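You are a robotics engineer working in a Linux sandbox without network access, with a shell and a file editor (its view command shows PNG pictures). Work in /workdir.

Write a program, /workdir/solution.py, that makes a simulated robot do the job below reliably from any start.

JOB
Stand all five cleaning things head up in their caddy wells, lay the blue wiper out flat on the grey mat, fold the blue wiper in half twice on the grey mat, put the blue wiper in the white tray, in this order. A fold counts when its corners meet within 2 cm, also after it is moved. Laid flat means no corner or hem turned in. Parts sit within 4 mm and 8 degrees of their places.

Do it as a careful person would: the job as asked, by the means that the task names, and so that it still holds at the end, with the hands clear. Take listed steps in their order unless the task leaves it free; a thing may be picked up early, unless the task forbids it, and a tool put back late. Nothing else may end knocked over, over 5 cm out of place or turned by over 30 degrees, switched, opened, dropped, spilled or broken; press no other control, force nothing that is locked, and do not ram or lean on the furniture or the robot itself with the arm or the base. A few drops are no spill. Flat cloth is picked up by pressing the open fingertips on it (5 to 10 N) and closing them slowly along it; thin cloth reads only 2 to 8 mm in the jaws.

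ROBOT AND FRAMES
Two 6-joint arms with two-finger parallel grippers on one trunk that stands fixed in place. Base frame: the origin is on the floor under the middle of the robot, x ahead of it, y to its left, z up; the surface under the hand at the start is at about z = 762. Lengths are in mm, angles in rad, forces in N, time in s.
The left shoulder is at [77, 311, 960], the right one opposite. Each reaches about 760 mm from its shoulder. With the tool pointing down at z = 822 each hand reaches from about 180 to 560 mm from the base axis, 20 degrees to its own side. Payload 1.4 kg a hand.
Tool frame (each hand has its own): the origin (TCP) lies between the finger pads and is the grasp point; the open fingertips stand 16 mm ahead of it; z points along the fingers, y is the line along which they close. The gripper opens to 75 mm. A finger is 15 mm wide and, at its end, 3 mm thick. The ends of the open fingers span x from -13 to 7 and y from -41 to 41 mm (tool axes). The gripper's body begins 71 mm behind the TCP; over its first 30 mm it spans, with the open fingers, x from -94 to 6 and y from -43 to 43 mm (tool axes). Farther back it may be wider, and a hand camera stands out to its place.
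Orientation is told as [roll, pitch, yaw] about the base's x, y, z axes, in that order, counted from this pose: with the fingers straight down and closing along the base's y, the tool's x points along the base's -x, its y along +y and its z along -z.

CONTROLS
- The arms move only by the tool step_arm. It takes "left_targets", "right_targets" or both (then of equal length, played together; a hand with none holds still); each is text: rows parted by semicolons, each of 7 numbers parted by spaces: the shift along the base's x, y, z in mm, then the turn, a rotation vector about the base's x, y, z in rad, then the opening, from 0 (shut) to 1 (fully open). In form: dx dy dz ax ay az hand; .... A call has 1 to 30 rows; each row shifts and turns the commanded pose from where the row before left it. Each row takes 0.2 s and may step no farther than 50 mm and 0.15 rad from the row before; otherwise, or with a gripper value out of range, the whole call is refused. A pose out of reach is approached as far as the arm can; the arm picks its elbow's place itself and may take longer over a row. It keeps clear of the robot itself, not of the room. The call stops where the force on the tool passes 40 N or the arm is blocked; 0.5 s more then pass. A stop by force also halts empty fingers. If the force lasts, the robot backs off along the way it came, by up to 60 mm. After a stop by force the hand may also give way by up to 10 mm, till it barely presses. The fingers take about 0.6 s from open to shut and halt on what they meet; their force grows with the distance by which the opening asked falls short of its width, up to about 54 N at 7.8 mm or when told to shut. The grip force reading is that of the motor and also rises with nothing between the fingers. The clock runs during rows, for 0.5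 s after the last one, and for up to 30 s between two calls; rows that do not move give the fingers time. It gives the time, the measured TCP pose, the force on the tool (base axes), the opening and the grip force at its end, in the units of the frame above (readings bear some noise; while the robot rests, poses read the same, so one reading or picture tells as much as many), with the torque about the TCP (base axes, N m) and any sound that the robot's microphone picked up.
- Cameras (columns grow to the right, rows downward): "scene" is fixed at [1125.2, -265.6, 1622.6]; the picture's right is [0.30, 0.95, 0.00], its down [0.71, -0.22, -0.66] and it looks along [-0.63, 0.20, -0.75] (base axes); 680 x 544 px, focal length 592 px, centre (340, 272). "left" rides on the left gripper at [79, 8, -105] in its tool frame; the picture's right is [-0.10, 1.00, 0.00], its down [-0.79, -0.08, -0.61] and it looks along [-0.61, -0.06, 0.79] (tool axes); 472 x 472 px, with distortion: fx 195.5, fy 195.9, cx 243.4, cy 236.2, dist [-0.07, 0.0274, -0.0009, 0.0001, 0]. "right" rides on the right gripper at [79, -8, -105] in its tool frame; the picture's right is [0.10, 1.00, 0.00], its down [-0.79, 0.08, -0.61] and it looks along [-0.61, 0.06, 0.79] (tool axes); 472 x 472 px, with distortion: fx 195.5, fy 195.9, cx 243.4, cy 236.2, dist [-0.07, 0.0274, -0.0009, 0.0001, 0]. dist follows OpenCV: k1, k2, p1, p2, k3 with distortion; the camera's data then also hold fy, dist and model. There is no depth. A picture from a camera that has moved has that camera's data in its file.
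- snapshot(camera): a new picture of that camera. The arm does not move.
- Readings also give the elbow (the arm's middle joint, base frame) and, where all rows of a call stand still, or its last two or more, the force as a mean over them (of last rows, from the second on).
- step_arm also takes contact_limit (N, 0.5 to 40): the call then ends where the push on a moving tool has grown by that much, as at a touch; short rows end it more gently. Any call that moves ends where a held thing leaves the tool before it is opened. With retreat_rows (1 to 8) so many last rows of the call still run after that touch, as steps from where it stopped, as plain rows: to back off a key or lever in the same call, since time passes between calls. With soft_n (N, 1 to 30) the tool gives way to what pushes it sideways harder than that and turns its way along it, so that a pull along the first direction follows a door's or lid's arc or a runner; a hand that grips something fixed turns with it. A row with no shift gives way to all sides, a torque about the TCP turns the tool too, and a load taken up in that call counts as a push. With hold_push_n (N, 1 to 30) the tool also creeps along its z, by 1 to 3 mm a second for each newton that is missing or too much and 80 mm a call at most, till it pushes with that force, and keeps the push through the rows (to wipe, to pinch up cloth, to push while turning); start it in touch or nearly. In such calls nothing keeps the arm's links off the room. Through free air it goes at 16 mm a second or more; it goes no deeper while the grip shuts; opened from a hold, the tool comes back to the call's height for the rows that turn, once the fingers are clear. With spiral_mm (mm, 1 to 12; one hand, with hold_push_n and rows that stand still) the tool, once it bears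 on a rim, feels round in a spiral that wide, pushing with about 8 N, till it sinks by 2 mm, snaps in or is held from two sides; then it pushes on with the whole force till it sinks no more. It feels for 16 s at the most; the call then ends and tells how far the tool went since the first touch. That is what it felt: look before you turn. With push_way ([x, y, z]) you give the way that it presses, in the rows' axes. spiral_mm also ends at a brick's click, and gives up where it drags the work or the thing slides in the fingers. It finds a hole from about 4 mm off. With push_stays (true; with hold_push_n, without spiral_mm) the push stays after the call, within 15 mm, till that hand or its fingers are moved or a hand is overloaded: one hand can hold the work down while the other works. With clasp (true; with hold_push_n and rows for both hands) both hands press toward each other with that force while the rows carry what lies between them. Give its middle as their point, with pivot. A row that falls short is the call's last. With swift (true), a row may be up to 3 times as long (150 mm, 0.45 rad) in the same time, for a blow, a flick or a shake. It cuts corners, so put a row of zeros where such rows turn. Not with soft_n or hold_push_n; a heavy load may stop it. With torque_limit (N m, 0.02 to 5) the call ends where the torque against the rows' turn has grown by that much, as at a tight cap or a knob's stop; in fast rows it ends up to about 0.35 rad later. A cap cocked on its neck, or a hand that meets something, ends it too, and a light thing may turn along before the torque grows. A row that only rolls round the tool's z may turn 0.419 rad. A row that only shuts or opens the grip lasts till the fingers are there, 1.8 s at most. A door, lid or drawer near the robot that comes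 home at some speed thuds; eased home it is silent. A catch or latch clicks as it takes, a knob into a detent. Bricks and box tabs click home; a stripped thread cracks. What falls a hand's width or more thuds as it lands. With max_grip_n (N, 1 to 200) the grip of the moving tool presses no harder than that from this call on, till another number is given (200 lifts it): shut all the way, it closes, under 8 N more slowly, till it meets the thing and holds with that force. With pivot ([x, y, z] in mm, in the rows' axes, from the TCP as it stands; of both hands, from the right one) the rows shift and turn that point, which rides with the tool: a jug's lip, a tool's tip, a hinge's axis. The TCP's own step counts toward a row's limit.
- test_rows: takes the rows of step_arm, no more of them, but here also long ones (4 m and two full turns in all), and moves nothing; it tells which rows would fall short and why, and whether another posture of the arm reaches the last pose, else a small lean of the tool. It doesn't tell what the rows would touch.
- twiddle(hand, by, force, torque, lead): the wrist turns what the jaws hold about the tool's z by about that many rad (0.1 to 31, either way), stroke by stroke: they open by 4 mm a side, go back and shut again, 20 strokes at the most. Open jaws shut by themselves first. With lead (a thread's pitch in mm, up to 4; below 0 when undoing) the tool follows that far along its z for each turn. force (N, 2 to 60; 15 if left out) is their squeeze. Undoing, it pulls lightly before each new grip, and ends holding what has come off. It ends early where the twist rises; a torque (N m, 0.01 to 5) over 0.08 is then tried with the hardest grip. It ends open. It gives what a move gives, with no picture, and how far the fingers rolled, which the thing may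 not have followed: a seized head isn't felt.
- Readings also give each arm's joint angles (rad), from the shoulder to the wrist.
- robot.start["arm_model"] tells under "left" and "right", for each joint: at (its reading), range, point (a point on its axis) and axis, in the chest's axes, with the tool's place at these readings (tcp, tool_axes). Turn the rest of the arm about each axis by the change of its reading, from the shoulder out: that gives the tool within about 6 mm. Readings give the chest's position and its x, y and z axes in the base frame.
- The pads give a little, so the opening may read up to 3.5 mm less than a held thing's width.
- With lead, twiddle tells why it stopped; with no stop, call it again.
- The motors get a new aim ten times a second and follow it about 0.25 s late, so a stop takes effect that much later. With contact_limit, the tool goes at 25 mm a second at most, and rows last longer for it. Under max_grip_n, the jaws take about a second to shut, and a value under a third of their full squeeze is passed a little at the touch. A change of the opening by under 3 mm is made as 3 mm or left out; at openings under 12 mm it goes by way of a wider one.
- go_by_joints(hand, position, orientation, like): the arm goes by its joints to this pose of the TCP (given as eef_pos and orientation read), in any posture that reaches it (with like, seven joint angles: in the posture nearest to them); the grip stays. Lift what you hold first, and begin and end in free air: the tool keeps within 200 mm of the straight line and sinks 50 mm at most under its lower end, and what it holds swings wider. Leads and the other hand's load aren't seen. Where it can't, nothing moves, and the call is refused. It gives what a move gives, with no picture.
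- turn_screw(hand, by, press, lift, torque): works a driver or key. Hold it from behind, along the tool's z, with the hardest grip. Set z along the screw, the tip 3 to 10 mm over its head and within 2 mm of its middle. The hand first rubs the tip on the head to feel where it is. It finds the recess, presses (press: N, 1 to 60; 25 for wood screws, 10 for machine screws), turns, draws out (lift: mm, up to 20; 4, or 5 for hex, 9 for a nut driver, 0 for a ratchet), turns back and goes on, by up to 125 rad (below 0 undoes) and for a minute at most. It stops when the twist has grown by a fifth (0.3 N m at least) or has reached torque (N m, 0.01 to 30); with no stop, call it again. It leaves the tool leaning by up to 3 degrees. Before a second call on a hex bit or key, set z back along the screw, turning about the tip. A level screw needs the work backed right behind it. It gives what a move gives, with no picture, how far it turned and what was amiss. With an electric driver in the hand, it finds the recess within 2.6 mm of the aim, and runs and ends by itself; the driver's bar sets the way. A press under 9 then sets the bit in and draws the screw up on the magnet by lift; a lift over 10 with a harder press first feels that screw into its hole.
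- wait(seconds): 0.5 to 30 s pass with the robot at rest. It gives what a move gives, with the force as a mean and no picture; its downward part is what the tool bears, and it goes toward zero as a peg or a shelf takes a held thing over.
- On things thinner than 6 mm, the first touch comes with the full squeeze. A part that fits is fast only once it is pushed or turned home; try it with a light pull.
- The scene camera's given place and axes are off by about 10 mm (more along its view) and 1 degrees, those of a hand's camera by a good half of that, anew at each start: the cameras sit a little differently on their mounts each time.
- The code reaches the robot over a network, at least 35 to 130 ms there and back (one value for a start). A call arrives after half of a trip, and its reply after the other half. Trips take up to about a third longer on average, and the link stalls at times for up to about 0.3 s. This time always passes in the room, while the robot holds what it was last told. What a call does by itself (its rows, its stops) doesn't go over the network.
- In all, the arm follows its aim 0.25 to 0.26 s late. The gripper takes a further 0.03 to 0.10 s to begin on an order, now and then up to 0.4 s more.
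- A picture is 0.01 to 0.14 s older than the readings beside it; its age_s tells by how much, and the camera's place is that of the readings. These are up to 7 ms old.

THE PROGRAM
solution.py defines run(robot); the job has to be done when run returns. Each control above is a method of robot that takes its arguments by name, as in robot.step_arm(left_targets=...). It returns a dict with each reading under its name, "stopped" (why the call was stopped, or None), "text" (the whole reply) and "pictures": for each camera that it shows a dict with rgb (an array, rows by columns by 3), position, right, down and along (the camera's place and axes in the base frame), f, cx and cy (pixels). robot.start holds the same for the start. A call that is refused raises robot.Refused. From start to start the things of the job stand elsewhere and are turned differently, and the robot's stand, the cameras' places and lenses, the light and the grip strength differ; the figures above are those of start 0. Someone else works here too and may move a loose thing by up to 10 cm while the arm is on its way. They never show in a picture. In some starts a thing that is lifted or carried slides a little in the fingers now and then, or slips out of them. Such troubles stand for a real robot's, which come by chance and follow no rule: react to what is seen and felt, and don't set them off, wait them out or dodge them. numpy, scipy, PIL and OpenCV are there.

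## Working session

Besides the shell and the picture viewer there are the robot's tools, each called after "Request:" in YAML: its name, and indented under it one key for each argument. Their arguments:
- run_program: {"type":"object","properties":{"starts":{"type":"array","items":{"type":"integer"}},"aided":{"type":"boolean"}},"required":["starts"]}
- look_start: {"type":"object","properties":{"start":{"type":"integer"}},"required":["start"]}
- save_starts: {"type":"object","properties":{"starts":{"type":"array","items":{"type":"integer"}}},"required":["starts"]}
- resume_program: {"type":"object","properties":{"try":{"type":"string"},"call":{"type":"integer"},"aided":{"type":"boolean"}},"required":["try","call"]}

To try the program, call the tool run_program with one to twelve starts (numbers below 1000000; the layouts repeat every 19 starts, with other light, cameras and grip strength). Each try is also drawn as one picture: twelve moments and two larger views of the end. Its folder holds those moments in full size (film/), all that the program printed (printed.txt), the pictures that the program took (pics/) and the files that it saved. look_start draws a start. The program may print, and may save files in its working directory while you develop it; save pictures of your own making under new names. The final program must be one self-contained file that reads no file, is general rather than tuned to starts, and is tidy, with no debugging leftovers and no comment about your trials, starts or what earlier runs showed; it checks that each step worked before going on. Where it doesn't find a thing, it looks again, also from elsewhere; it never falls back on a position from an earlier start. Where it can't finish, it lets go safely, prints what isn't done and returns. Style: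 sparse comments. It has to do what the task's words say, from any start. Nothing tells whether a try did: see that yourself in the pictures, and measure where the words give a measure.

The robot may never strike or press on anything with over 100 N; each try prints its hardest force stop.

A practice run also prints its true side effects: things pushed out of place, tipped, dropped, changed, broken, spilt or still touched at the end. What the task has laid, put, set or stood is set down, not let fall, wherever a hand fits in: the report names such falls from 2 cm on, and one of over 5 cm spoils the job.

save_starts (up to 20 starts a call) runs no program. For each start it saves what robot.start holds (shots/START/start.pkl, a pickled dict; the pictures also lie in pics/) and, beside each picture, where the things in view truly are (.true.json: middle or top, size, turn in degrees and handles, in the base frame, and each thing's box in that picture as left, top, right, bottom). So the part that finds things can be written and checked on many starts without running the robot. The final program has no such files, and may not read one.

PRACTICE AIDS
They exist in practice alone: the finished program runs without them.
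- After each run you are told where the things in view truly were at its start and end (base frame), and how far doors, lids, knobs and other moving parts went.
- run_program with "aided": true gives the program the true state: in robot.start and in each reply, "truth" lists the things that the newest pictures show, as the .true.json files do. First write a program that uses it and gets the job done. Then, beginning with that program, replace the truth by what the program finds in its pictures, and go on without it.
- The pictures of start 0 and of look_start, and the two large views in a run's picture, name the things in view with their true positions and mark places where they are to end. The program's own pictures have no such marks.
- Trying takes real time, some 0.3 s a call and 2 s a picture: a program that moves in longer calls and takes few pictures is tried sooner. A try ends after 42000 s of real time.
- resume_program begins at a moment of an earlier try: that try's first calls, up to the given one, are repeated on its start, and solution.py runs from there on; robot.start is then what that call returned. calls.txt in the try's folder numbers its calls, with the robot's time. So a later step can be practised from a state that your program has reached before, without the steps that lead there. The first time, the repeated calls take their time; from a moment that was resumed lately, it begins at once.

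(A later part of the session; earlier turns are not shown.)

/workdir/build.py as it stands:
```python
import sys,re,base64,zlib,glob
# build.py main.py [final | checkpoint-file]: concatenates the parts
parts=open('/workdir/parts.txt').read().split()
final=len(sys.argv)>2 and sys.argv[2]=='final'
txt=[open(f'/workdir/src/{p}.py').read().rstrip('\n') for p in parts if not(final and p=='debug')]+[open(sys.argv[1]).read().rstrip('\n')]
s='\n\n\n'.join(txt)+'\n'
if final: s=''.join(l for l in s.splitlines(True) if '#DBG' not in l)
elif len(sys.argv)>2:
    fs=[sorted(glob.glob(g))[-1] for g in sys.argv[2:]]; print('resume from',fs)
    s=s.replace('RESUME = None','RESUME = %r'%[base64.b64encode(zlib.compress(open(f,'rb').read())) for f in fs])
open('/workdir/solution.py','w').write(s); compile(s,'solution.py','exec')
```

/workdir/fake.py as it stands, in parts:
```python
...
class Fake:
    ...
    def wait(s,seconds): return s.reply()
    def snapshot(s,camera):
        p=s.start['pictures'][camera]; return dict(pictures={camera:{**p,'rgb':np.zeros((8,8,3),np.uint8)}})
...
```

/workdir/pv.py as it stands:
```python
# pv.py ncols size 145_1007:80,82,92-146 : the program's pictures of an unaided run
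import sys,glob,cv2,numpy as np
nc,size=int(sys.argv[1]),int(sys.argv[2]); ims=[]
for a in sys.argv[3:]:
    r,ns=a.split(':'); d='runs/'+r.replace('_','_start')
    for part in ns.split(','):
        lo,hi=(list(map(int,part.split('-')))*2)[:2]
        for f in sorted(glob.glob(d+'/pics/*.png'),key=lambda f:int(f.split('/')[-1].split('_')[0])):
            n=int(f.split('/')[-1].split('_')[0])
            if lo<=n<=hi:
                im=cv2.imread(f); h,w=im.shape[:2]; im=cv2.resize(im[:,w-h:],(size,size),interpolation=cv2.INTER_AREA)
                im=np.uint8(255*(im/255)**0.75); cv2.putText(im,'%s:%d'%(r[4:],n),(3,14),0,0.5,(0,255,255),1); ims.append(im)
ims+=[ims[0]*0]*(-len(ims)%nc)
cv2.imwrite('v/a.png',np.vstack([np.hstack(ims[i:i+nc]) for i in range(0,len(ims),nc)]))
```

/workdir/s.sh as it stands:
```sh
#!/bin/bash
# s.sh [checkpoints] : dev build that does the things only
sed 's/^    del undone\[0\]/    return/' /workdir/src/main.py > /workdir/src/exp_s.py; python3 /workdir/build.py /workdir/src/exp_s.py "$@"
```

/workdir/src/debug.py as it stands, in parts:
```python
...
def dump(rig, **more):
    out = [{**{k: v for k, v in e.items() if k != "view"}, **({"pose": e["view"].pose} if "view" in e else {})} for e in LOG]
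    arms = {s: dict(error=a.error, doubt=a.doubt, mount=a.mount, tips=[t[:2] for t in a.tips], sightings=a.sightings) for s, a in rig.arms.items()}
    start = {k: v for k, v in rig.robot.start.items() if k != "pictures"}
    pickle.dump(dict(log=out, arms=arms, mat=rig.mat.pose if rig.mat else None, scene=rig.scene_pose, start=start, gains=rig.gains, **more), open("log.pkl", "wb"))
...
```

Request:
run_program:
  starts: [1000,1002,1005,1006,1007]
  aided: true

```text
start 1000: the program ran to its end; ended at 428 s after 266 calls; force stops 0; side effects: none; picture: runs/146_start1000/film.png
truly, at the start (base frame, mm): cleaning caddy middle [523.0, 306.0, 778.0], turned 12.0 degrees; alcohol dispenser middle [367.0, 309.0, 806.0], turned -94.0 degrees; swab tube middle [335.0, 511.0, 803.0], turned 27.0 degrees; flux pen middle [207.0, 398.0, 767.0], turned 1.0 degrees; board brush middle [283.0, 380.0, 776.0], turned 1.0 degrees; cleaning gel bottle middle [511.0, 434.0, 804.0], turned -21.0 degrees; blue wiper middle [291.0, -291.0, 780.0], its own corners [[228.0, -257.0, 761.0], [277.0, -384.0, 767.0], [318.0, -355.0, 779.0], [305.0, -166.0, 761.0]], 27% lying open; grey mat top [405.0, 50.0, 762.0], turned -90.0 degrees; wiper tray top [582.0, -269.0, 764.0], turned -82.0 degrees; white tray middle [582.0, -269.0, 772.0], turned -82.0 degrees
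truly, at the end (base frame, mm): cleaning caddy middle [522.0, 306.0, 778.0], turned 12.0 degrees; alcohol dispenser middle [447.0, 289.0, 812.0], turned -127.0 degrees; swab tube middle [499.0, 301.0, 809.0], turned -36.0 degrees; flux pen middle [536.0, 309.0, 826.0], turned -158.0 degrees; board brush middle [569.0, 315.0, 830.0], turned 12.0 degrees; cleaning gel bottle middle [606.0, 323.0, 810.0], turned -84.0 degrees; blue wiper middle [291.0, -291.0, 780.0], its own corners [[228.0, -257.0, 761.0], [277.0, -384.0, 767.0], [318.0, -355.0, 779.0], [305.0, -166.0, 761.0]], 27% lying open; grey mat top [405.0, 50.0, 762.0], turned -90.0 degrees; wiper tray top [582.0, -269.0, 764.0], turned -82.0 degrees; white plastic bag middle [631.0, 661.0, 788.0]; cloth pouch middle [736.0, 611.0, 780.0]; bench wiper middle [849.0, 201.0, 763.0], its own corners [[1036.0, 56.0, 763.0], [993.0, 377.0, 765.0], [673.0, 341.0, 763.0], [715.0, 20.0, 764.0]], 100% lying open; white tray middle [582.0, -269.0, 772.0], turned -82.0 degrees
Setback: the flux pen isn't where it was seen.
Not done: standing the cleaning things in their wells; laying the blue wiper out flat; the first fold; the second fold; putting the blue wiper in the tray.

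start 1002: the program ran to its end; ended at 354 s after 196 calls; force stops 0; side effects: none; picture: runs/146_start1002/film.png
truly, at the start (base frame, mm): cleaning caddy middle [557.0, 334.0, 778.0], turned 179.0 degrees; alcohol dispenser middle [379.0, 301.0, 806.0], turned -99.0 degrees; swab tube middle [296.0, 476.0, 803.0], turned 164.0 degrees; flux pen middle [244.0, 369.0, 777.0], turned 177.0 degrees; board brush middle [286.0, 376.0, 776.0], turned 0.0 degrees; cleaning gel bottle middle [504.0, 455.0, 804.0], turned 35.0 degrees; blue wiper middle [306.0, -258.0, 781.0], its own corners [[251.0, -201.0, 763.0], [284.0, -330.0, 765.0], [308.0, -309.0, 803.0], [363.0, -161.0, 761.0]], 25% lying open; grey mat top [405.0, 50.0, 762.0], turned -90.0 degrees; wiper tray top [571.0, -282.0, 764.0], turned -89.0 degrees; white tray middle [571.0, -282.0, 772.0], turned -89.0 degrees
truly, at the end (base frame, mm): cleaning caddy middle [555.0, 334.0, 778.0], turned 179.0 degrees; alcohol dispenser middle [630.0, 332.0, 812.0], turned -100.0 degrees; swab tube middle [578.0, 335.0, 809.0], turned -167.0 degrees; flux pen middle [541.0, 336.0, 826.0], turned -13.0 degrees; board brush middle [507.0, 335.0, 830.0], turned 178.0 degrees; cleaning gel bottle middle [469.0, 336.0, 810.0], turned 49.0 degrees; blue wiper middle [306.0, -258.0, 781.0], its own corners [[251.0, -201.0, 763.0], [284.0, -330.0, 765.0], [308.0, -309.0, 803.0], [363.0, -161.0, 761.0]], 25% lying open; grey mat top [405.0, 50.0, 762.0], turned -90.0 degrees; wiper tray top [571.0, -282.0, 764.0], turned -89.0 degrees; white plastic bag middle [631.0, 661.0, 788.0]; cloth pouch middle [736.0, 611.0, 780.0]; white tray middle [571.0, -282.0, 772.0], turned -89.0 degrees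; bench wiper middle [849.0, 201.0, 763.0], its own corners [[1036.0, 56.0, 763.0], [993.0, 377.0, 765.0], [673.0, 341.0, 763.0], [715.0, 20.0, 764.0]], 100% lying open
Not done: standing the cleaning things in their wells; laying the blue wiper out flat; the first fold; the second fold; putting the blue wiper in the tray.

start 1005: the program ran to its end; ended at 353 s after 215 calls; force stops 0; side effects: none; picture: runs/146_start1005/film.png
truly, at the start (base frame, mm): cleaning caddy middle [456.0, 339.0, 778.0], turned 88.0 degrees; alcohol dispenser middle [394.0, 190.0, 806.0], turned -91.0 degrees; swab tube middle [284.0, 405.0, 803.0], turned 19.0 degrees; flux pen middle [245.0, 265.0, 777.0], turned 1.0 degrees; board brush middle [286.0, 276.0, 776.0], turned 0.0 degrees; cleaning gel bottle middle [368.0, 381.0, 804.0], turned -36.0 degrees; blue wiper middle [293.0, -407.0, 778.0], its own corners [[226.0, -347.0, 761.0], [225.0, -482.0, 761.0], [288.0, -470.0, 781.0], [393.0, -310.0, 761.0]], 30% lying open; grey mat top [405.0, -50.0, 762.0], turned -90.0 degrees; wiper tray top [588.0, -368.0, 764.0], turned -82.0 degrees; white plastic bag middle [631.0, 561.0, 788.0]; white tray middle [588.0, -368.0, 772.0], turned -82.0 degrees
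truly, at the end (base frame, mm): cleaning caddy middle [455.0, 339.0, 778.0], turned 88.0 degrees; alcohol dispenser middle [452.0, 263.0, 812.0], turned -168.0 degrees; swab tube middle [454.0, 314.0, 809.0], turned 106.0 degrees; flux pen middle [456.0, 353.0, 826.0], turned 26.0 degrees; board brush middle [458.0, 387.0, 830.0], turned 88.0 degrees; cleaning gel bottle middle [458.0, 424.0, 810.0], turned -54.0 degrees; blue wiper middle [293.0, -407.0, 778.0], its own corners [[226.0, -347.0, 761.0], [225.0, -482.0, 761.0], [288.0, -470.0, 781.0], [393.0, -310.0, 761.0]], 30% lying open; grey mat top [405.0, -50.0, 762.0], turned -90.0 degrees; wiper tray top [588.0, -368.0, 764.0], turned -82.0 degrees; white plastic bag middle [631.0, 561.0, 788.0]; cloth pouch middle [736.0, 511.0, 780.0]; white tray middle [588.0, -368.0, 772.0], turned -82.0 degrees
Setback: the board brush has slipped out of the fingers.
Not done: standing the cleaning things in their wells; laying the blue wiper out flat; the first fold; the second fold; putting the blue wiper in the tray.

start 1006: the program ran to its end; ended at 415 s after 258 calls; force stops 0; side effects: none; picture: runs/146_start1006/film.png
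truly, at the start (base frame, mm): cleaning caddy middle [602.0, 142.0, 778.0], turned 5.0 degrees; alcohol dispenser middle [447.0, 157.0, 806.0], turned -103.0 degrees; swab tube middle [250.0, 204.0, 803.0], turned 105.0 degrees; flux pen middle [294.0, 232.0, 777.0], turned 0.0 degrees; board brush middle [336.0, 226.0, 776.0], turned 0.0 degrees; cleaning gel bottle middle [555.0, 218.0, 804.0], turned -17.0 degrees; blue wiper middle [324.0, -412.0, 777.0], its own corners [[278.0, -359.0, 761.0], [263.0, -479.0, 793.0], [315.0, -481.0, 766.0], [412.0, -351.0, 761.0]], 29% lying open; grey mat top [455.0, -100.0, 762.0], turned -90.0 degrees; wiper tray top [618.0, -421.0, 764.0], turned -95.0 degrees; white tray middle [618.0, -421.0, 772.0], turned -95.0 degrees; white plastic bag middle [681.0, 511.0, 788.0]
truly, at the end (base frame, mm): cleaning caddy middle [602.0, 142.0, 778.0], turned 5.0 degrees; alcohol dispenser middle [525.0, 134.0, 812.0], turned -37.0 degrees; swab tube middle [579.0, 139.0, 809.0], turned -174.0 degrees; flux pen middle [616.0, 143.0, 826.0], turned 53.0 degrees; board brush middle [650.0, 145.0, 830.0], turned 5.0 degrees; cleaning gel bottle middle [688.0, 149.0, 810.0], turned 19.0 degrees; blue wiper middle [324.0, -412.0, 777.0], its own corners [[278.0, -359.0, 761.0], [263.0, -479.0, 793.0], [315.0, -481.0, 766.0], [412.0, -351.0, 761.0]], 29% lying open; grey mat top [455.0, -100.0, 762.0], turned -90.0 degrees; wiper tray top [618.0, -421.0, 764.0], turned -95.0 degrees; white plastic bag middle [681.0, 511.0, 788.0]; cloth pouch middle [786.0, 461.0, 780.0]
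Not done: standing the cleaning things in their wells; laying the blue wiper out flat; the first fold; the second fold; putting the blue wiper in the tray.

start 1007: the program ran to its end; ended at 390 s after 244 calls; force stops 0; side effects: none; picture: runs/146_start1007/film.png
truly, at the start (base frame, mm): cleaning caddy middle [390.0, 441.0, 778.0], turned -166.0 degrees; alcohol dispenser middle [415.0, 205.0, 806.0], turned 11.0 degrees; swab tube middle [405.0, 326.0, 803.0], turned 45.0 degrees; flux pen middle [266.0, 281.0, 767.0], turned 1.0 degrees; board brush middle [335.0, 279.0, 776.0], turned 3.0 degrees; cleaning gel bottle middle [536.0, 252.0, 804.0], turned 68.0 degrees; blue wiper middle [355.0, -339.0, 783.0], its own corners [[290.0, -286.0, 769.0], [348.0, -405.0, 761.0], [368.0, -409.0, 761.0], [383.0, -223.0, 763.0]], 27% lying open; grey mat top [455.0, -50.0, 762.0], turned -90.0 degrees; wiper tray top [600.0, -375.0, 764.0], turned -90.0 degrees; white tray middle [600.0, -375.0, 772.0], turned -90.0 degrees
truly, at the end (base frame, mm): cleaning caddy middle [390.0, 441.0, 778.0], turned -166.0 degrees; alcohol dispenser middle [463.0, 458.0, 812.0], turned -19.0 degrees; swab tube middle [413.0, 446.0, 809.0], turned 0.0 degrees; flux pen middle [376.0, 437.0, 826.0], turned 71.0 degrees; board brush middle [343.0, 429.0, 830.0], turned -166.0 degrees; cleaning gel bottle middle [306.0, 421.0, 810.0], turned -127.0 degrees; blue wiper middle [355.0, -339.0, 783.0], its own corners [[290.0, -286.0, 769.0], [348.0, -405.0, 761.0], [368.0, -409.0, 761.0], [383.0, -223.0, 763.0]], 27% lying open; grey mat top [455.0, -50.0, 762.0], turned -90.0 degrees; wiper tray top [600.0, -375.0, 764.0], turned -90.0 degrees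; white plastic bag middle [681.0, 560.0, 788.0]; cloth pouch middle [786.0, 511.0, 780.0]; white tray middle [600.0, -375.0, 772.0], turned -90.0 degrees
Not done: standing the cleaning things in their wells; laying the blue wiper out flat; the first fold; the second fold; putting the blue wiper in the tray.
```

```bash
cd /workdir; python3 lt.py 146; tail -2 runs/145_start1007/calls.txt; sed -n 186,212p runs/145_start1005/calls.txt | tr '\n' ';'; python3 pv.py 5 310 145_1005:146,148,187,189,204 145_1002:160,162,176,178,180
```

```text
1000(L12): |63 bot |86 dis |109 bru b0.9 c4.4 |132 pen>0 b1.5 c6.4 stood[0,0,0] |164 pen #168 !the flux pen isn't where it was seen |179 pen>-0 at[-1,0,4] stood[0,0,0] |211 pen |234 tub t428 LEFT [] seats ok
1002(L14): |63 dis |86 tub rim[4,0,1] |109 bot |132 pen x |163 bru b0.9 c4.8 t354 LEFT [] seats ok
1005(L17): |63 pen |88 tub |111 dis |134 bot |157 bru #167 stop: the held thing left the tool; the commanded pose is now the #169 !the board brush has slipped out of the fingers |183 bru t353 LEFT [] seats ok
1006(L18): |60 bot |83 bru>1 b1.2 c5.7 stood[1,1,0] home4 |115 bru |140 pen>0 b1.5 c4.9 stood[0,0,0] home4 |172 pen x |203 tub |226 dis t415 LEFT [] seats ok
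1007(L0): |63 bot x |94 pen>0 stood[0,0,0] |126 pen at[0,-1,4] |149 tub |172 dis |195 bru x x t390 LEFT [] seats ok
264 416.3 s snapshot
265 423.2 s step_arm
```

View /workdir/v/a.png

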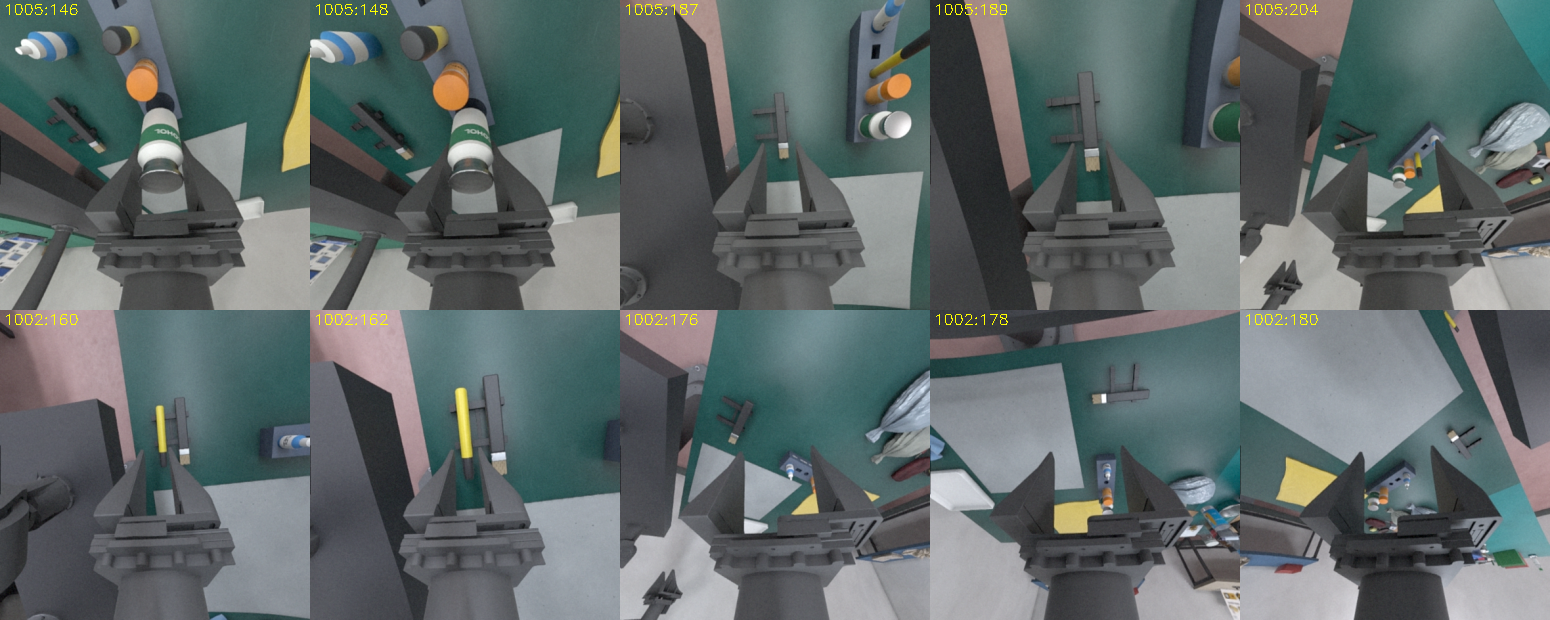

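```bash
cd /workdir && python3 pv.py 3 500 145_1002:180,184,192; sed -n 135,152p runs/145_start1002/calls.txt | tr '\n' ';'; cat src/find.py | sed -n 1,100p
```

```text
135 257.6 s step_arm;136 257.7 s snapshot;137 258.9 s step_arm;138 260.1 s step_arm;139 261.1 s step_arm;140 262.1 s step_arm;141 263.5 s step_arm;142 265.2 s step_arm;143 270.9 s step_arm;144 271.7 s go_by_joints;145 272.5 s step_arm;146 273.5 s step_arm;147 275.3 s step_arm;148 279.8 s step_arm;149 279.9 s snapshot;150 282.1 s step_arm;151 282.2 s snapshot;152 284.5 s step_arm;MARKS = {"alcohol dispenser": 1, "swab tube": 1, "flux pen": 0, "board brush": 2, "gel bottle": 0}
CELL = 5.0
FIELD = np.stack(np.meshgrid(np.arange(150, 860, CELL), np.arange(-720, 760, CELL), [0], indexing="ij"), -1)[:, :, 0]


def agreed(views, points, colour):
    """The share of the views that show this colour at each point."""
    found, shown = np.sum([view.evidence(points, colour) for view in views], 0)
    return np.float32(found / (shown + 0.3))


def section_support(views, section, feet, axes, others=()):
    """How well a section's colour shows on the near side of a thing, and not beside it."""
    foot, top, half, _, colour = section
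    middles = feet[..., None, :] + axes[..., None, :] * np.linspace(foot, top, 3 + int(top - foot) // 20)[1:-1, None]
    total, weights = 0, 0.3
    for view in views:
        across = np.cross(axes[..., None, :], unit(view.eye - middles))
        found, shown = view.evidence(middles + np.min(half) * np.cross(unit(across), axes[..., None, :]), colour)
        shown = shown & ~hidden(middles, view.eye, others) if others else shown
        beside = sum(view.evidence(middles + way * (np.max(half) + 10) * unit(across), colour)[0] for way in (-1, 1))
        sharpness = np.minimum(2 * view.focal[0] / np.linalg.norm(view.eye - middles, axis=-1), 1)
        weight = shown * sharpness ** 2 * np.clip(np.linalg.norm(across, axis=-1) * 2 - 0.4, 0, 1)
        total += (weight * found * (1 - beside * (0.25 if colour in ("white", "frosted", "black") else 0.5))).mean(-1)
        weights += weight.mean(-1)
    return (total + 0.15 * bool(others)) / weights


def support(views, shape, poses, others=()):
    shares = [section_support(views, section, poses[..., :3, 3], poses[..., :3, 2], others) for section in shape.sections if section[4]]
    return np.exp(np.log(np.add(shares, 0.02)).mean(0))


def lying(yaw):
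    return rot(yaw * Z) @ rot(np.pi / 2 * X)


def likely_poses(views, name):
    """Poses, standing or lying, at which the pictures show a cleaning thing's colours; the best first."""
    shape, poses = SHAPES[name], []
    mark, thickness = shape.sections[MARKS[name]], np.min(shape.sections[0][2])
    height = (mark[0] + mark[1]) / 2
    best = lambda score, count: FIELD.reshape(-1, 3)[np.argsort(-score.ravel())[:count]]
    poses += [pose(foot + TABLE * Z) for foot in best(section_support(views, mark, FIELD + TABLE * Z, Z), 150)]
    for z in (TABLE + thickness, TABLE + RAIL + thickness):
        found = agreed(views, FIELD + z * Z, mark[4])
        found = cv2.blur(found, (3, 3)) - cv2.blur(found, (13, 13))
        spots = np.concatenate([best(found, 100), best(found * (found == ndimage.maximum_filter(found, 5)), 40)]) + z * Z
        poses += [pose(spot - height * R[:, 2], R) for R in map(lying, np.arange(48) * np.pi / 24) for spot in spots]
    poses = np.array(poses)
    return distinct(poses, support(views, shape, poses), shape.length * Z)


def distinct(poses, scores, end, count=5):
    kept = []
    while len(kept) < count and scores.max() > 0.1:
        kept.append(poses[scores.argmax()])
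        moved = poses - kept[-1]
        scores = np.where(np.linalg.norm(moved[:, :3, 3], axis=1) + np.linalg.norm(moved[:, :3] @ np.r_[end, 1], axis=1) < 30 * len(kept), 0, scores)
    return kept


def likely_boxes(views, colour, half, z, yaws, free=True):
    """Poses of level rectangles of this colour that stand out from what is round them."""
    own, bare = (agreed(views, FIELD + z * Z, name) * free for name in (colour, "table"))
    ticks = np.arange(-40, 41) * CELL
    offsets = np.stack(np.meshgrid(ticks, ticks, [0], indexing="ij"), -1)[:, :, 0]
    poses, scores = [], []
    for yaw in yaws:
        out = (np.abs(offsets @ rot(yaw * Z))[..., :2] - half).max(-1)
        inner, ring = (np.float32(mask / mask.sum()) for mask in (out < 0, (out > 0) & (out < 25)))
        score = cv2.filter2D(own, -1, inner - ring) - cv2.filter2D(bare, -1, inner)
        poses.append(pose(FIELD.reshape(-1, 3)[score.argmax()] + TABLE * Z, rot(yaw * Z)))
        scores.append(score.max())
    return distinct(np.array(poses), np.array(scores), half[0] * X, 3)


def fitted(views, shape, poses, others=(), reaches=(7, 4, 2, 2)):
    """The body whose outline fits the pictures best, starting from each of these poses."""
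    bodies = []
    for T in poses:
        tilt = 0.7 if T[2, 2] > 0.99 else 8 if T[2, 2] > 0.1 else 1.5
        bodies.append(Body(shape, T, spread_of(vec(1, 1, 0.3 if tilt < 1 else 0.5) * reaches[0], (tilt, tilt, 5))))
        align(views, bodies[-1:], reaches, others)
        bodies[-1].spread = None
        bodies[-1].support = float(support(views, shape, bodies[-1].pose, others)) if shape in SHAPES.values() else 1.0
    return max(bodies, key=merit, default=None)


def merit(body):
    return body.share * body.support * body.found ** 0.5


def refitted(views, old, others, enough):
    """A body fitted near its old pose or, where too little of its outline is found there, farther off."""
    near = fitted(views, old.shape, [old.pose], others)
    if near.share > enough:
        return near
    far = fitted(views, old.shape, [old.pose], others, (20, 14, 9, 6, 4, 2, 2))
    return far if merit(far) > 1.3 * merit(near) else near
```

View /workdir/v/a.png

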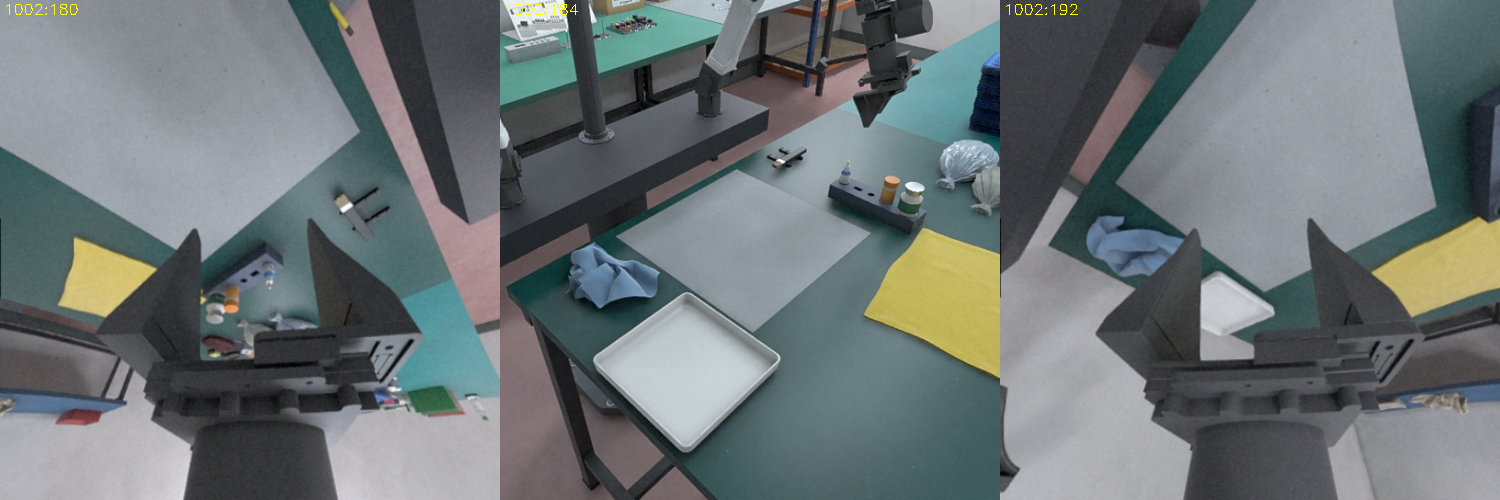

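```bash
cd /workdir && for r in $(ls runs | cut -c1-3 | sort -u | awk '$1>=110'); do python3 lt.py $r 2>/dev/null | grep "LEFT\|!" | sed "s/^/$r /"; done > /tmp/things.txt; grep -c "|" /tmp/things.txt; grep "|" /tmp/things.txt | grep -c "seats ok"; grep "|" /tmp/things.txt | grep -v "seats ok" | cut -c1-400; echo; grep -o "^[0-9]* [0-9]*(L[0-9]*)\||[^|]*\(left the tool\|slipped\|was stopped\)[^|]*" /tmp/things.txt | grep -B1 "^|" | grep -v "^--" | sed 's/stop: the held thing left the tool; the commanded pose is now the/LEFT/; s/ has slipped out of the fingers/ slip/' | tr '\n' ' ' | sed 's/ \([0-9][0-9][0-9] [0-9]*(L\)/\n\1/g' | cut -c1-200
```

```text
113
112
117 77(L1): |63 dis |86 tub cad[-7,-8,2] |109 bot |132 pen>-0 stood[0,0,0] |164 pen (#168 confirm pen s0.36 f58 u0.70[-53,-58,0]) cad[-2,3,6] home-11 |187 bru (#219 locate pen s0.15 f18 u0.24[-58,4,36] LOST) (#228 locate pen s0.08 f22 u0.21[-56,-6,35] LOST) (#237 locate pen s0.11 f13 u0.24[-59,4,34] LOST) (#246 locate pen s0.10 f30 u0.20[-57,-6,35] LOST) (#255 locate pen s0.10 f14 u0.25[-54,-3,34]

117 82(L6) |109 pen b1.3 c5.7 #112 stop: the arm would meet the robot's body; short by 11.0 mm and 0 #114 stop: the arm would meet the robot's body; short by 5.0 mm and 0. #114 !the left hand was stop
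121 96(L1) |86 tub #96 LEFT #97 !the swab tube slip 
121 111(L16) |86 bru #98 !the caddy isn't where it was seen #108 LEFT 
122 115(L1) |161 pen #171 LEFT #172 !the flux pen slip  |186 pen #197 LEFT #197 !the left arm was stopped on its way l reach 0.15 3/27 j3 beam 206 room 14 swab tube apart 329 
122 129(L15) |63 dis #74 LEFT #74 !the left arm was stopped on its way l reach 0.81 5/6 j2 beam 182 room 41 caddy apart 503 
122 132(L18) |153 pen>-0 b1.4 c5.0 (#157 confirm pen s0.88 f122 u0.68[0,2,9]) #163 LEFT #164 !the flux pen slip (#178 locate bru s0.08 f10 u0.27[69,-1,26] LOST) (#187 locate bru s0.54 f51 u0.52[19,-32
135 152(L0) |187 bru #197 LEFT #199 !the board brush slip 
138 168(L16) |435 bru>-0 b1.0 c4.9 #445 LEFT #446 !the board brush slip 
138 173(L2) |125 pen #135 LEFT #136 !the flux pen slip 
139 176(L5) |132 pen #143 LEFT #143 !the left arm was stopped on its way l reach 0.13 3/21 j3 beam 256 room 14 swab tube apart 497 
139 178(L7) |164 bru #175 LEFT #175 !the left arm was stopped on its way l reach 0.14 17/20 j3 beam 98 room 14 flux pen apart 504 
139 187(L16) |118 bru #128 LEFT #129 !the board brush slip 
142 190(L0) |195 bru #205 LEFT #208 !the board brush slip 
142 194(L4) |86 bot at[-2,0,-3] #96 LEFT #98 !the gel bottle slip 
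142 196(L6) |141 pen #151 LEFT #153 !the flux pen slip 
146 1005(L17) |157 bru #167 LEFT #169 !the board brush slip  
```

```bash
cd /workdir && cat > cn.py <<'E'
# cn.py 145_1007 130 ... : the call number of a picture
import sys,glob
d='runs/'+sys.argv[1].replace('_','_start')
pics=sorted({int(f.split('/')[-1].split('_')[0]) for f in glob.glob(d+'/pics/*.png')})[1:]
snaps=[l.split() for l in open(d+'/calls.txt') if 'snapshot' in l]
m=dict(zip(pics,snaps)); print(len(pics),len(snaps),[(p,m[int(p)][0],m[int(p)][1]) for p in sys.argv[2:]])
E
python3 cn.py 145_1007 118 128 130 144; python3 cn.py 145_1006 140 150 152 154 167 198 207 210 221 235; cat src/exp_v.py; python3 pv.py 4 380 145_1006:198,207,221,223
```

```text
83 83 [('118', '99', '153.6'), ('128', '107', '166.6'), ('130', '109', '167.9'), ('144', '120', '196.0')]
82 82 [('140', '119', '201.2'), ('150', '127', '213.5'), ('152', '129', '215.6'), ('154', '131', '216.7'), ('167', '142', '243.1'), ('198', '171', '278.6'), ('207', '180', '288.6'), ('210', '183', '296.1'), ('221', '193', '311.8'), ('235', '206', '335.1')]
def run(robot):
    rig, more = restore(robot); w = Folder(rig); arm = rig.right
    try:
        w.folded(); w.put_away()
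    except Exception: import traceback; log(traceback.format_exc()[-700:])
    dump(rig)
```

View /workdir/v/a.png

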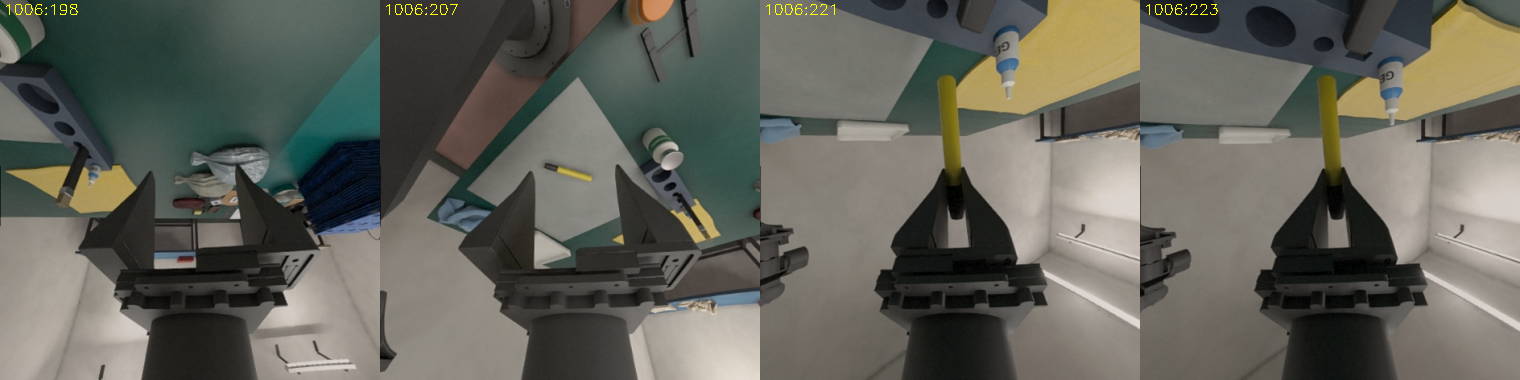

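```bash
cd /workdir
cat > solution.py <<'E'
import pickle
def run(robot):
    out = [robot.snapshot(camera=c) for c in ("left", "scene")] + [robot.wait(seconds=0.5)]
    pickle.dump(out, open("moment.pkl", "wb"))
    raise SystemError("probe only")
E
cat runs/1[2-4]*/dbg.txt | grep "\] home" | sed 's/.*home \[//; s/\].*//' | awk '{printf "%.0f\n",$3}' | sort -n | uniq -c | awk '{printf "%s:%s ",$2,$1}'; echo; grep "NOTE slid" runs/1[2-4]*/dbg.txt | cut -c6-90
```

```text
-4:2 -3:5 -2:29 -1:107 -0:99 0:123 1:123 2:55 3:6 4:7 5:2 6:6 8:1 9:1 10:1 12:2 13:2 22:1 24:3 25:2 26:1 27:2 28:10 29:8 30:33 31:18 32:3 34:1 37:1 38:1 39:2 40:3 41:4 42:7 43:1 
127_start149/dbg.txt:[124 #77] NOTE slid [6. 0. 8.] [6. 0. 8.]
127_start151/dbg.txt:[412 #255] NOTE slid [-5. -0.  6.] [-5. -0.  6.]
135_start152/dbg.txt:[380 #229] NOTE slid [18. -0. 21.] [-3. -0.  5.]
138_start168/dbg.txt:[709 #474] NOTE slid [ 6. -0.  5.] [0. 0. 0.]
138_start174/dbg.txt:[162 #102] NOTE slid [21.  0.  1.] [47. -1.  3.]
142_start189/dbg.txt:[217 #129] NOTE slid [41.  1. 22.] [0. 0. 0.]
142_start189/dbg.txt:[221 #133] NOTE slid [22.  1. 15.] [27. -0.  6.]
142_start198/dbg.txt:[194 #119] NOTE slid [-4. -0. 10.] [0. 0. 0.]
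144_start303/dbg.txt:[216 #129] NOTE slid [38.  0. 26.] [0. 0. 0.]
146_start1005/dbg.txt:[129 #77] NOTE slid [-8. -0. 14.] [-9. -0. 15.]
146_start1006/dbg.txt:[215 #131] NOTE slid [ 2. -0. -9.] [0. 0. 0.]
```

Request:
resume_program:
  try: "145_start1007"
  call: 109
  aided: true

```text
start 1007: the program crashed; ended at 169 s after 3 calls; force stops 0; side effects: ck pen is still touched; picture: runs/147_start1007/film.png
truly, at the start (base frame, mm): cleaning caddy middle [390.0, 441.0, 778.0], turned -166.0 degrees; alcohol dispenser middle [415.0, 205.0, 806.0], turned 11.0 degrees; swab tube middle [405.0, 326.0, 803.0], turned 45.0 degrees; flux pen middle [266.0, 281.0, 767.0], turned 1.0 degrees; board brush middle [335.0, 279.0, 776.0], turned 3.0 degrees; cleaning gel bottle middle [536.0, 252.0, 804.0], turned 68.0 degrees; blue wiper middle [355.0, -339.0, 783.0], its own corners [[290.0, -286.0, 769.0], [348.0, -405.0, 761.0], [368.0, -409.0, 761.0], [383.0, -223.0, 763.0]], 27% lying open; grey mat top [455.0, -50.0, 762.0], turned -90.0 degrees; wiper tray top [600.0, -375.0, 764.0], turned -90.0 degrees; white tray middle [600.0, -375.0, 772.0], turned -90.0 degrees
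truly, at the end (base frame, mm): cleaning caddy middle [390.0, 441.0, 778.0], turned -166.0 degrees; alcohol dispenser middle [415.0, 205.0, 806.0], turned 11.0 degrees; swab tube middle [405.0, 326.0, 803.0], turned 45.0 degrees; flux pen middle [378.0, 439.0, 936.0], turned 119.0 degrees; board brush middle [335.0, 279.0, 776.0], turned 3.0 degrees; cleaning gel bottle middle [536.0, 252.0, 804.0], turned 68.0 degrees; blue wiper middle [355.0, -339.0, 783.0], its own corners [[290.0, -286.0, 769.0], [348.0, -405.0, 761.0], [368.0, -409.0, 761.0], [383.0, -223.0, 763.0]], 27% lying open; grey mat top [455.0, -50.0, 762.0], turned -90.0 degrees; wiper tray top [600.0, -375.0, 764.0], turned -90.0 degrees; white plastic bag middle [681.0, 560.0, 788.0]; white tray middle [600.0, -375.0, 772.0], turned -90.0 degrees; cloth pouch middle [786.0, 511.0, 780.0]
Traceback (most recent call last):
  File "solution.py", line 5, in run
    raise SystemError("probe only")
SystemError: probe only
```

Request:
resume_program:
  try: "145_start1006"
  call: 131
  aided: true

```text
start 1006: the program crashed; ended at 218 s after 3 calls; force stops 0; side effects: ck brush is still touched; picture: runs/148_start1006/film.png
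truly, at the start (base frame, mm): cleaning caddy middle [602.0, 142.0, 778.0], turned 5.0 degrees; alcohol dispenser middle [447.0, 157.0, 806.0], turned -103.0 degrees; swab tube middle [250.0, 204.0, 803.0], turned 105.0 degrees; flux pen middle [294.0, 232.0, 777.0], turned 0.0 degrees; board brush middle [336.0, 226.0, 776.0], turned 0.0 degrees; cleaning gel bottle middle [555.0, 218.0, 804.0], turned -17.0 degrees; blue wiper middle [324.0, -412.0, 777.0], its own corners [[278.0, -359.0, 761.0], [263.0, -479.0, 793.0], [315.0, -481.0, 766.0], [412.0, -351.0, 761.0]], 29% lying open; grey mat top [455.0, -100.0, 762.0], turned -90.0 degrees; wiper tray top [618.0, -421.0, 764.0], turned -95.0 degrees; white tray middle [618.0, -421.0, 772.0], turned -95.0 degrees; white plastic bag middle [681.0, 511.0, 788.0]
truly, at the end (base frame, mm): cleaning caddy middle [602.0, 142.0, 778.0], turned 5.0 degrees; alcohol dispenser middle [447.0, 157.0, 806.0], turned -103.0 degrees; swab tube middle [250.0, 204.0, 803.0], turned 105.0 degrees; flux pen middle [294.0, 232.0, 777.0], turned 0.0 degrees; board brush middle [649.0, 142.0, 925.0], turned 6.0 degrees; cleaning gel bottle middle [688.0, 150.0, 810.0], turned -86.0 degrees; blue wiper middle [324.0, -412.0, 777.0], its own corners [[278.0, -359.0, 761.0], [263.0, -479.0, 793.0], [315.0, -481.0, 766.0], [412.0, -351.0, 761.0]], 29% lying open; grey mat top [455.0, -100.0, 762.0], turned -90.0 degrees; wiper tray top [618.0, -421.0, 764.0], turned -95.0 degrees; bench wiper middle [899.0, 51.0, 763.0], its own corners [[1086.0, -94.0, 763.0], [1043.0, 227.0, 765.0], [723.0, 191.0, 763.0], [766.0, -130.0, 764.0]], 100% lying open; cloth pouch middle [786.0, 461.0, 780.0]; white plastic bag middle [681.0, 511.0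, 788.0]; maroon pouch middle [951.0, 396.0, 771.0]; red-handled pick middle [889.0, 478.0, 765.0], turned 90.0 degrees
Traceback (most recent call last):
  File "solution.py", line 5, in run
    raise SystemError("probe only")
SystemError: probe only
```

```bash
cd /workdir && ./s.sh; cat dev.py | head -60; sed -n 30,76p src/arm.py; cat runs/145_start1007/pics/118_left.json | head -c 500
```

```text
import pickle,sys,glob,os,json
for f in open('/workdir/parts.txt').read().split(): exec(open(f'/workdir/src/{f}.py').read())
np.set_printoptions(precision=2,suppress=True,linewidth=170)
def save(name,im): cv2.imwrite('/workdir/v/'+name+'.png',np.ascontiguousarray(im[...,::-1]) if im.ndim==3 else im)
def grid(ims,nc):
    H=max(i.shape[0] for i in ims);W=max(i.shape[1] for i in ims); nr=(len(ims)+nc-1)//nc
    M=np.zeros((nr*H,nc*W,3),np.uint8)
    for k,im in enumerate(ims):
        if im.ndim==2: im=np.dstack([im]*3)
        M[k//nc*H:k//nc*H+im.shape[0],k%nc*W:k%nc*W+im.shape[1]]=im
    return M
def dots(im,px,col,s=1,r=1):
    for p in np.asarray(px).reshape(-1,2):
        if np.abs(p).max()<5000: cv2.circle(im,(int(round((p[0]+.5)*s-.5)),int(round((p[1]+.5)*s-.5))),r,col,-1)
def up(im,s): return cv2.resize(im,None,fx=s,fy=s,interpolation=cv2.INTER_CUBIC)
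def truth_pose(t):
    n=t['name']; c=np.array(t['centre']); L=t['size'][2]; yaw=np.radians(t['yaw'])
    R=rot(yaw*Z)
    if t['tilt']>45: R=R@rot(np.pi/2*X)
    return pose(c-R[:,2]*L/2,R)
def tdict(tr): return {t['name'].replace('cleaning gel','gel'):t for t in tr}
def outline_im(v,bodies,s=3,reach=2,box=None,others=()):
    im=up(np.clip(v.image,0,255).astype(np.uint8),s); allp=[]
    for b in bodies:
        p=b.shape.outline(apply(inv(b.pose),v.eye))[0]; w=apply(b.pose,p); w=w[~hidden(w,v.eye,[x for x in (*bodies,*others) if x.shape.length>3])]
        px=v.project(w); px=px[v.shows(px)]; allp.append(px); dots(im,px,(255,0,0),s)
        m=match_outline(v,b,reach,[x for x in (*bodies,*others) if x.shape.length>3])
        if m is not None: dots(im,m[1],(0,255,0),s)
    if box=='auto':
        a=np.concatenate(allp)
        if len(a): lo=np.maximum(a.min(0)-12,0).astype(int); hi=(a.max(0)+12).astype(int); im=im[lo[1]*s:hi[1]*s,lo[0]*s:hi[0]*s]
    return im
def load_run(d):
    D=pickle.load(open(d+'/log.pkl','rb'))
    files={}
    for f in sorted(glob.glob(d+'/pics/*.png'),key=lambda f:int(os.path.basename(f).split('_')[0])):
        b=os.path.basename(f)
        if not b.startswith('000'): files.setdefault(b.split('_')[1][:-4],[]).append(f)
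    cnt={}
    for e in D['log']:
        cnt[e['cam']]=cnt.get(e['cam'],0)+1
    if not files: return D
    idx={c:len(files[c])-cnt[c] for c in cnt}
    for e in D['log']:
        e['file']=files[e['cam']][idx[e['cam']]]; idx[e['cam']]+=1
    return D
def view_of(e):
    v=View({**e['lens'],'rgb':cv2.imread(e['file'])[...,::-1]},e['gain']); v.pose=e['pose']; v.name=e['cam']; return v
def lines(im,px,col,s=1,closed=False,w=1):
    cv2.polylines(im,[np.round(((np.asarray(px)+.5)*s-.5)*16).astype(np.int32)],closed,col,w,cv2.LINE_AA,4)
def text(im,t,p=(3,14),col=(255,255,0),sc=0.45):
    cv2.putText(im,str(t),(int(p[0]),int(p[1])),cv2.FONT_HERSHEY_SIMPLEX,sc,col,1,cv2.LINE_AA)
def fixed_of(D,p):
    c=np.array(next(t for t in D['start']['truth'] if t['name']=='grey mat')['top']); c[2]=MAT_TOP
    return apply(D['mat']@inv(pose(c)),p)
def top_view(v,centre,half=240,cell=1.0,z=763):
    a=np.arange(half,-half,-cell); P=np.zeros((len(a),len(a),3)); P[...,0]=centre[0]+a[:,None]; P[...,1]=centre[1]+a[None,:]; P[...,2]=z
    return np.clip(v.sample(v.project(P)),0,255).astype(np.uint8), (lambda p:(np.array(centre[:2])+half-np.asarray(p)[...,:2])[...,::-1]/cell)
def cloth_sheet(d,tags=None,top=True,cell=1.3,cams=('scene',)):
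    D=load_run(d); ims=[]
    STIFFNESS = vec(80, 80, 80, 10, 10, 10)

    def __init__(self, start, side):
        self.side, self.sign = side, 1 if side == "left" else -1
        self.chain = Chain(start, side)
        self.error, self.doubt = self.USUAL.copy(), np.diag(self.DOUBT ** 2)
        self.sightings, self.tips = [], []
        self.opening, self.load = 1.0, np.zeros((0, 4))
        self.take(start)
        self.command, self.adrift = self.reading, False
        self.mount = inv(self.reading) @ View(start["pictures"][side]).told
        self.calibrate()

    def take(self, reply):
        get = lambda key: np.array(reply[f"{self.side}_{key}"], float)
        self.reading = pose(get("eef_pos"), Rotation.from_euler("xyz", get("orientation")).as_matrix() @ TOOL_DOWN)
        self.joints = self.chain.inverse(self.reading)
        self.force, self.gap = get("contact_force"), float(get("finger_gap"))

    def slack(self, q, error):
        loads = self.chain.loads(q)
        slack = error[:6] + loads * np.r_[0, error[18:21], 0, 0]
        return slack + np.tanh(loads * 10) * np.r_[0, 0, 0, error[21:23], 0]

    def footing(self, error):
        return nudged(pose(self.chain.base), error[6:12]) @ pose(-self.chain.base)

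    def tool_at(self, q, error=None):
        error = self.error if error is None else error
        return self.footing(error) @ self.chain.forward(q + self.slack(q, error))

    def true_mount(self, error=None):
        return self.mount @ nudged(np.eye(4), (self.error if error is None else error)[12:18])

    def joints_for(self, T):
        q = self.chain.inverse(inv(self.footing(self.error)) @ T)
        return q - self.slack(q - self.slack(q, self.error), self.error)

    def pushing(self, T, force, point=TIP):
        """The aim at which the soft joints make the tool, held up at T, push with this force."""
        q = self.joints_for(T)
        tool, points, axes = self.chain.frames(q)
        torques = (np.cross(apply(tool, point) - points, force) * axes).sum(1) / 1000
        return T @ inv(self.tool_at(q)) @ self.tool_at(q + torques / self.STIFFNESS)

    def reaches(self, T, margin=0.04):
        return self.chain.margin(self.joints_for(np.asarray(T))) > margin
{"position": [383.7, 21.1, 954.8], "right": [-0.793, 0.6026, -0.0902], "down": [0.5835, 0.7936, 0.1724], "along": [0.1756, 0.0841, -0.9809], "f": 195.5, "cx": 243.4, "cy": 236.2, "fy": 195.9, "dist": [-0.07, 0.0274, -0.0009, 0.0001, 0], "model": "radial", "age_s": 0.076}
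```

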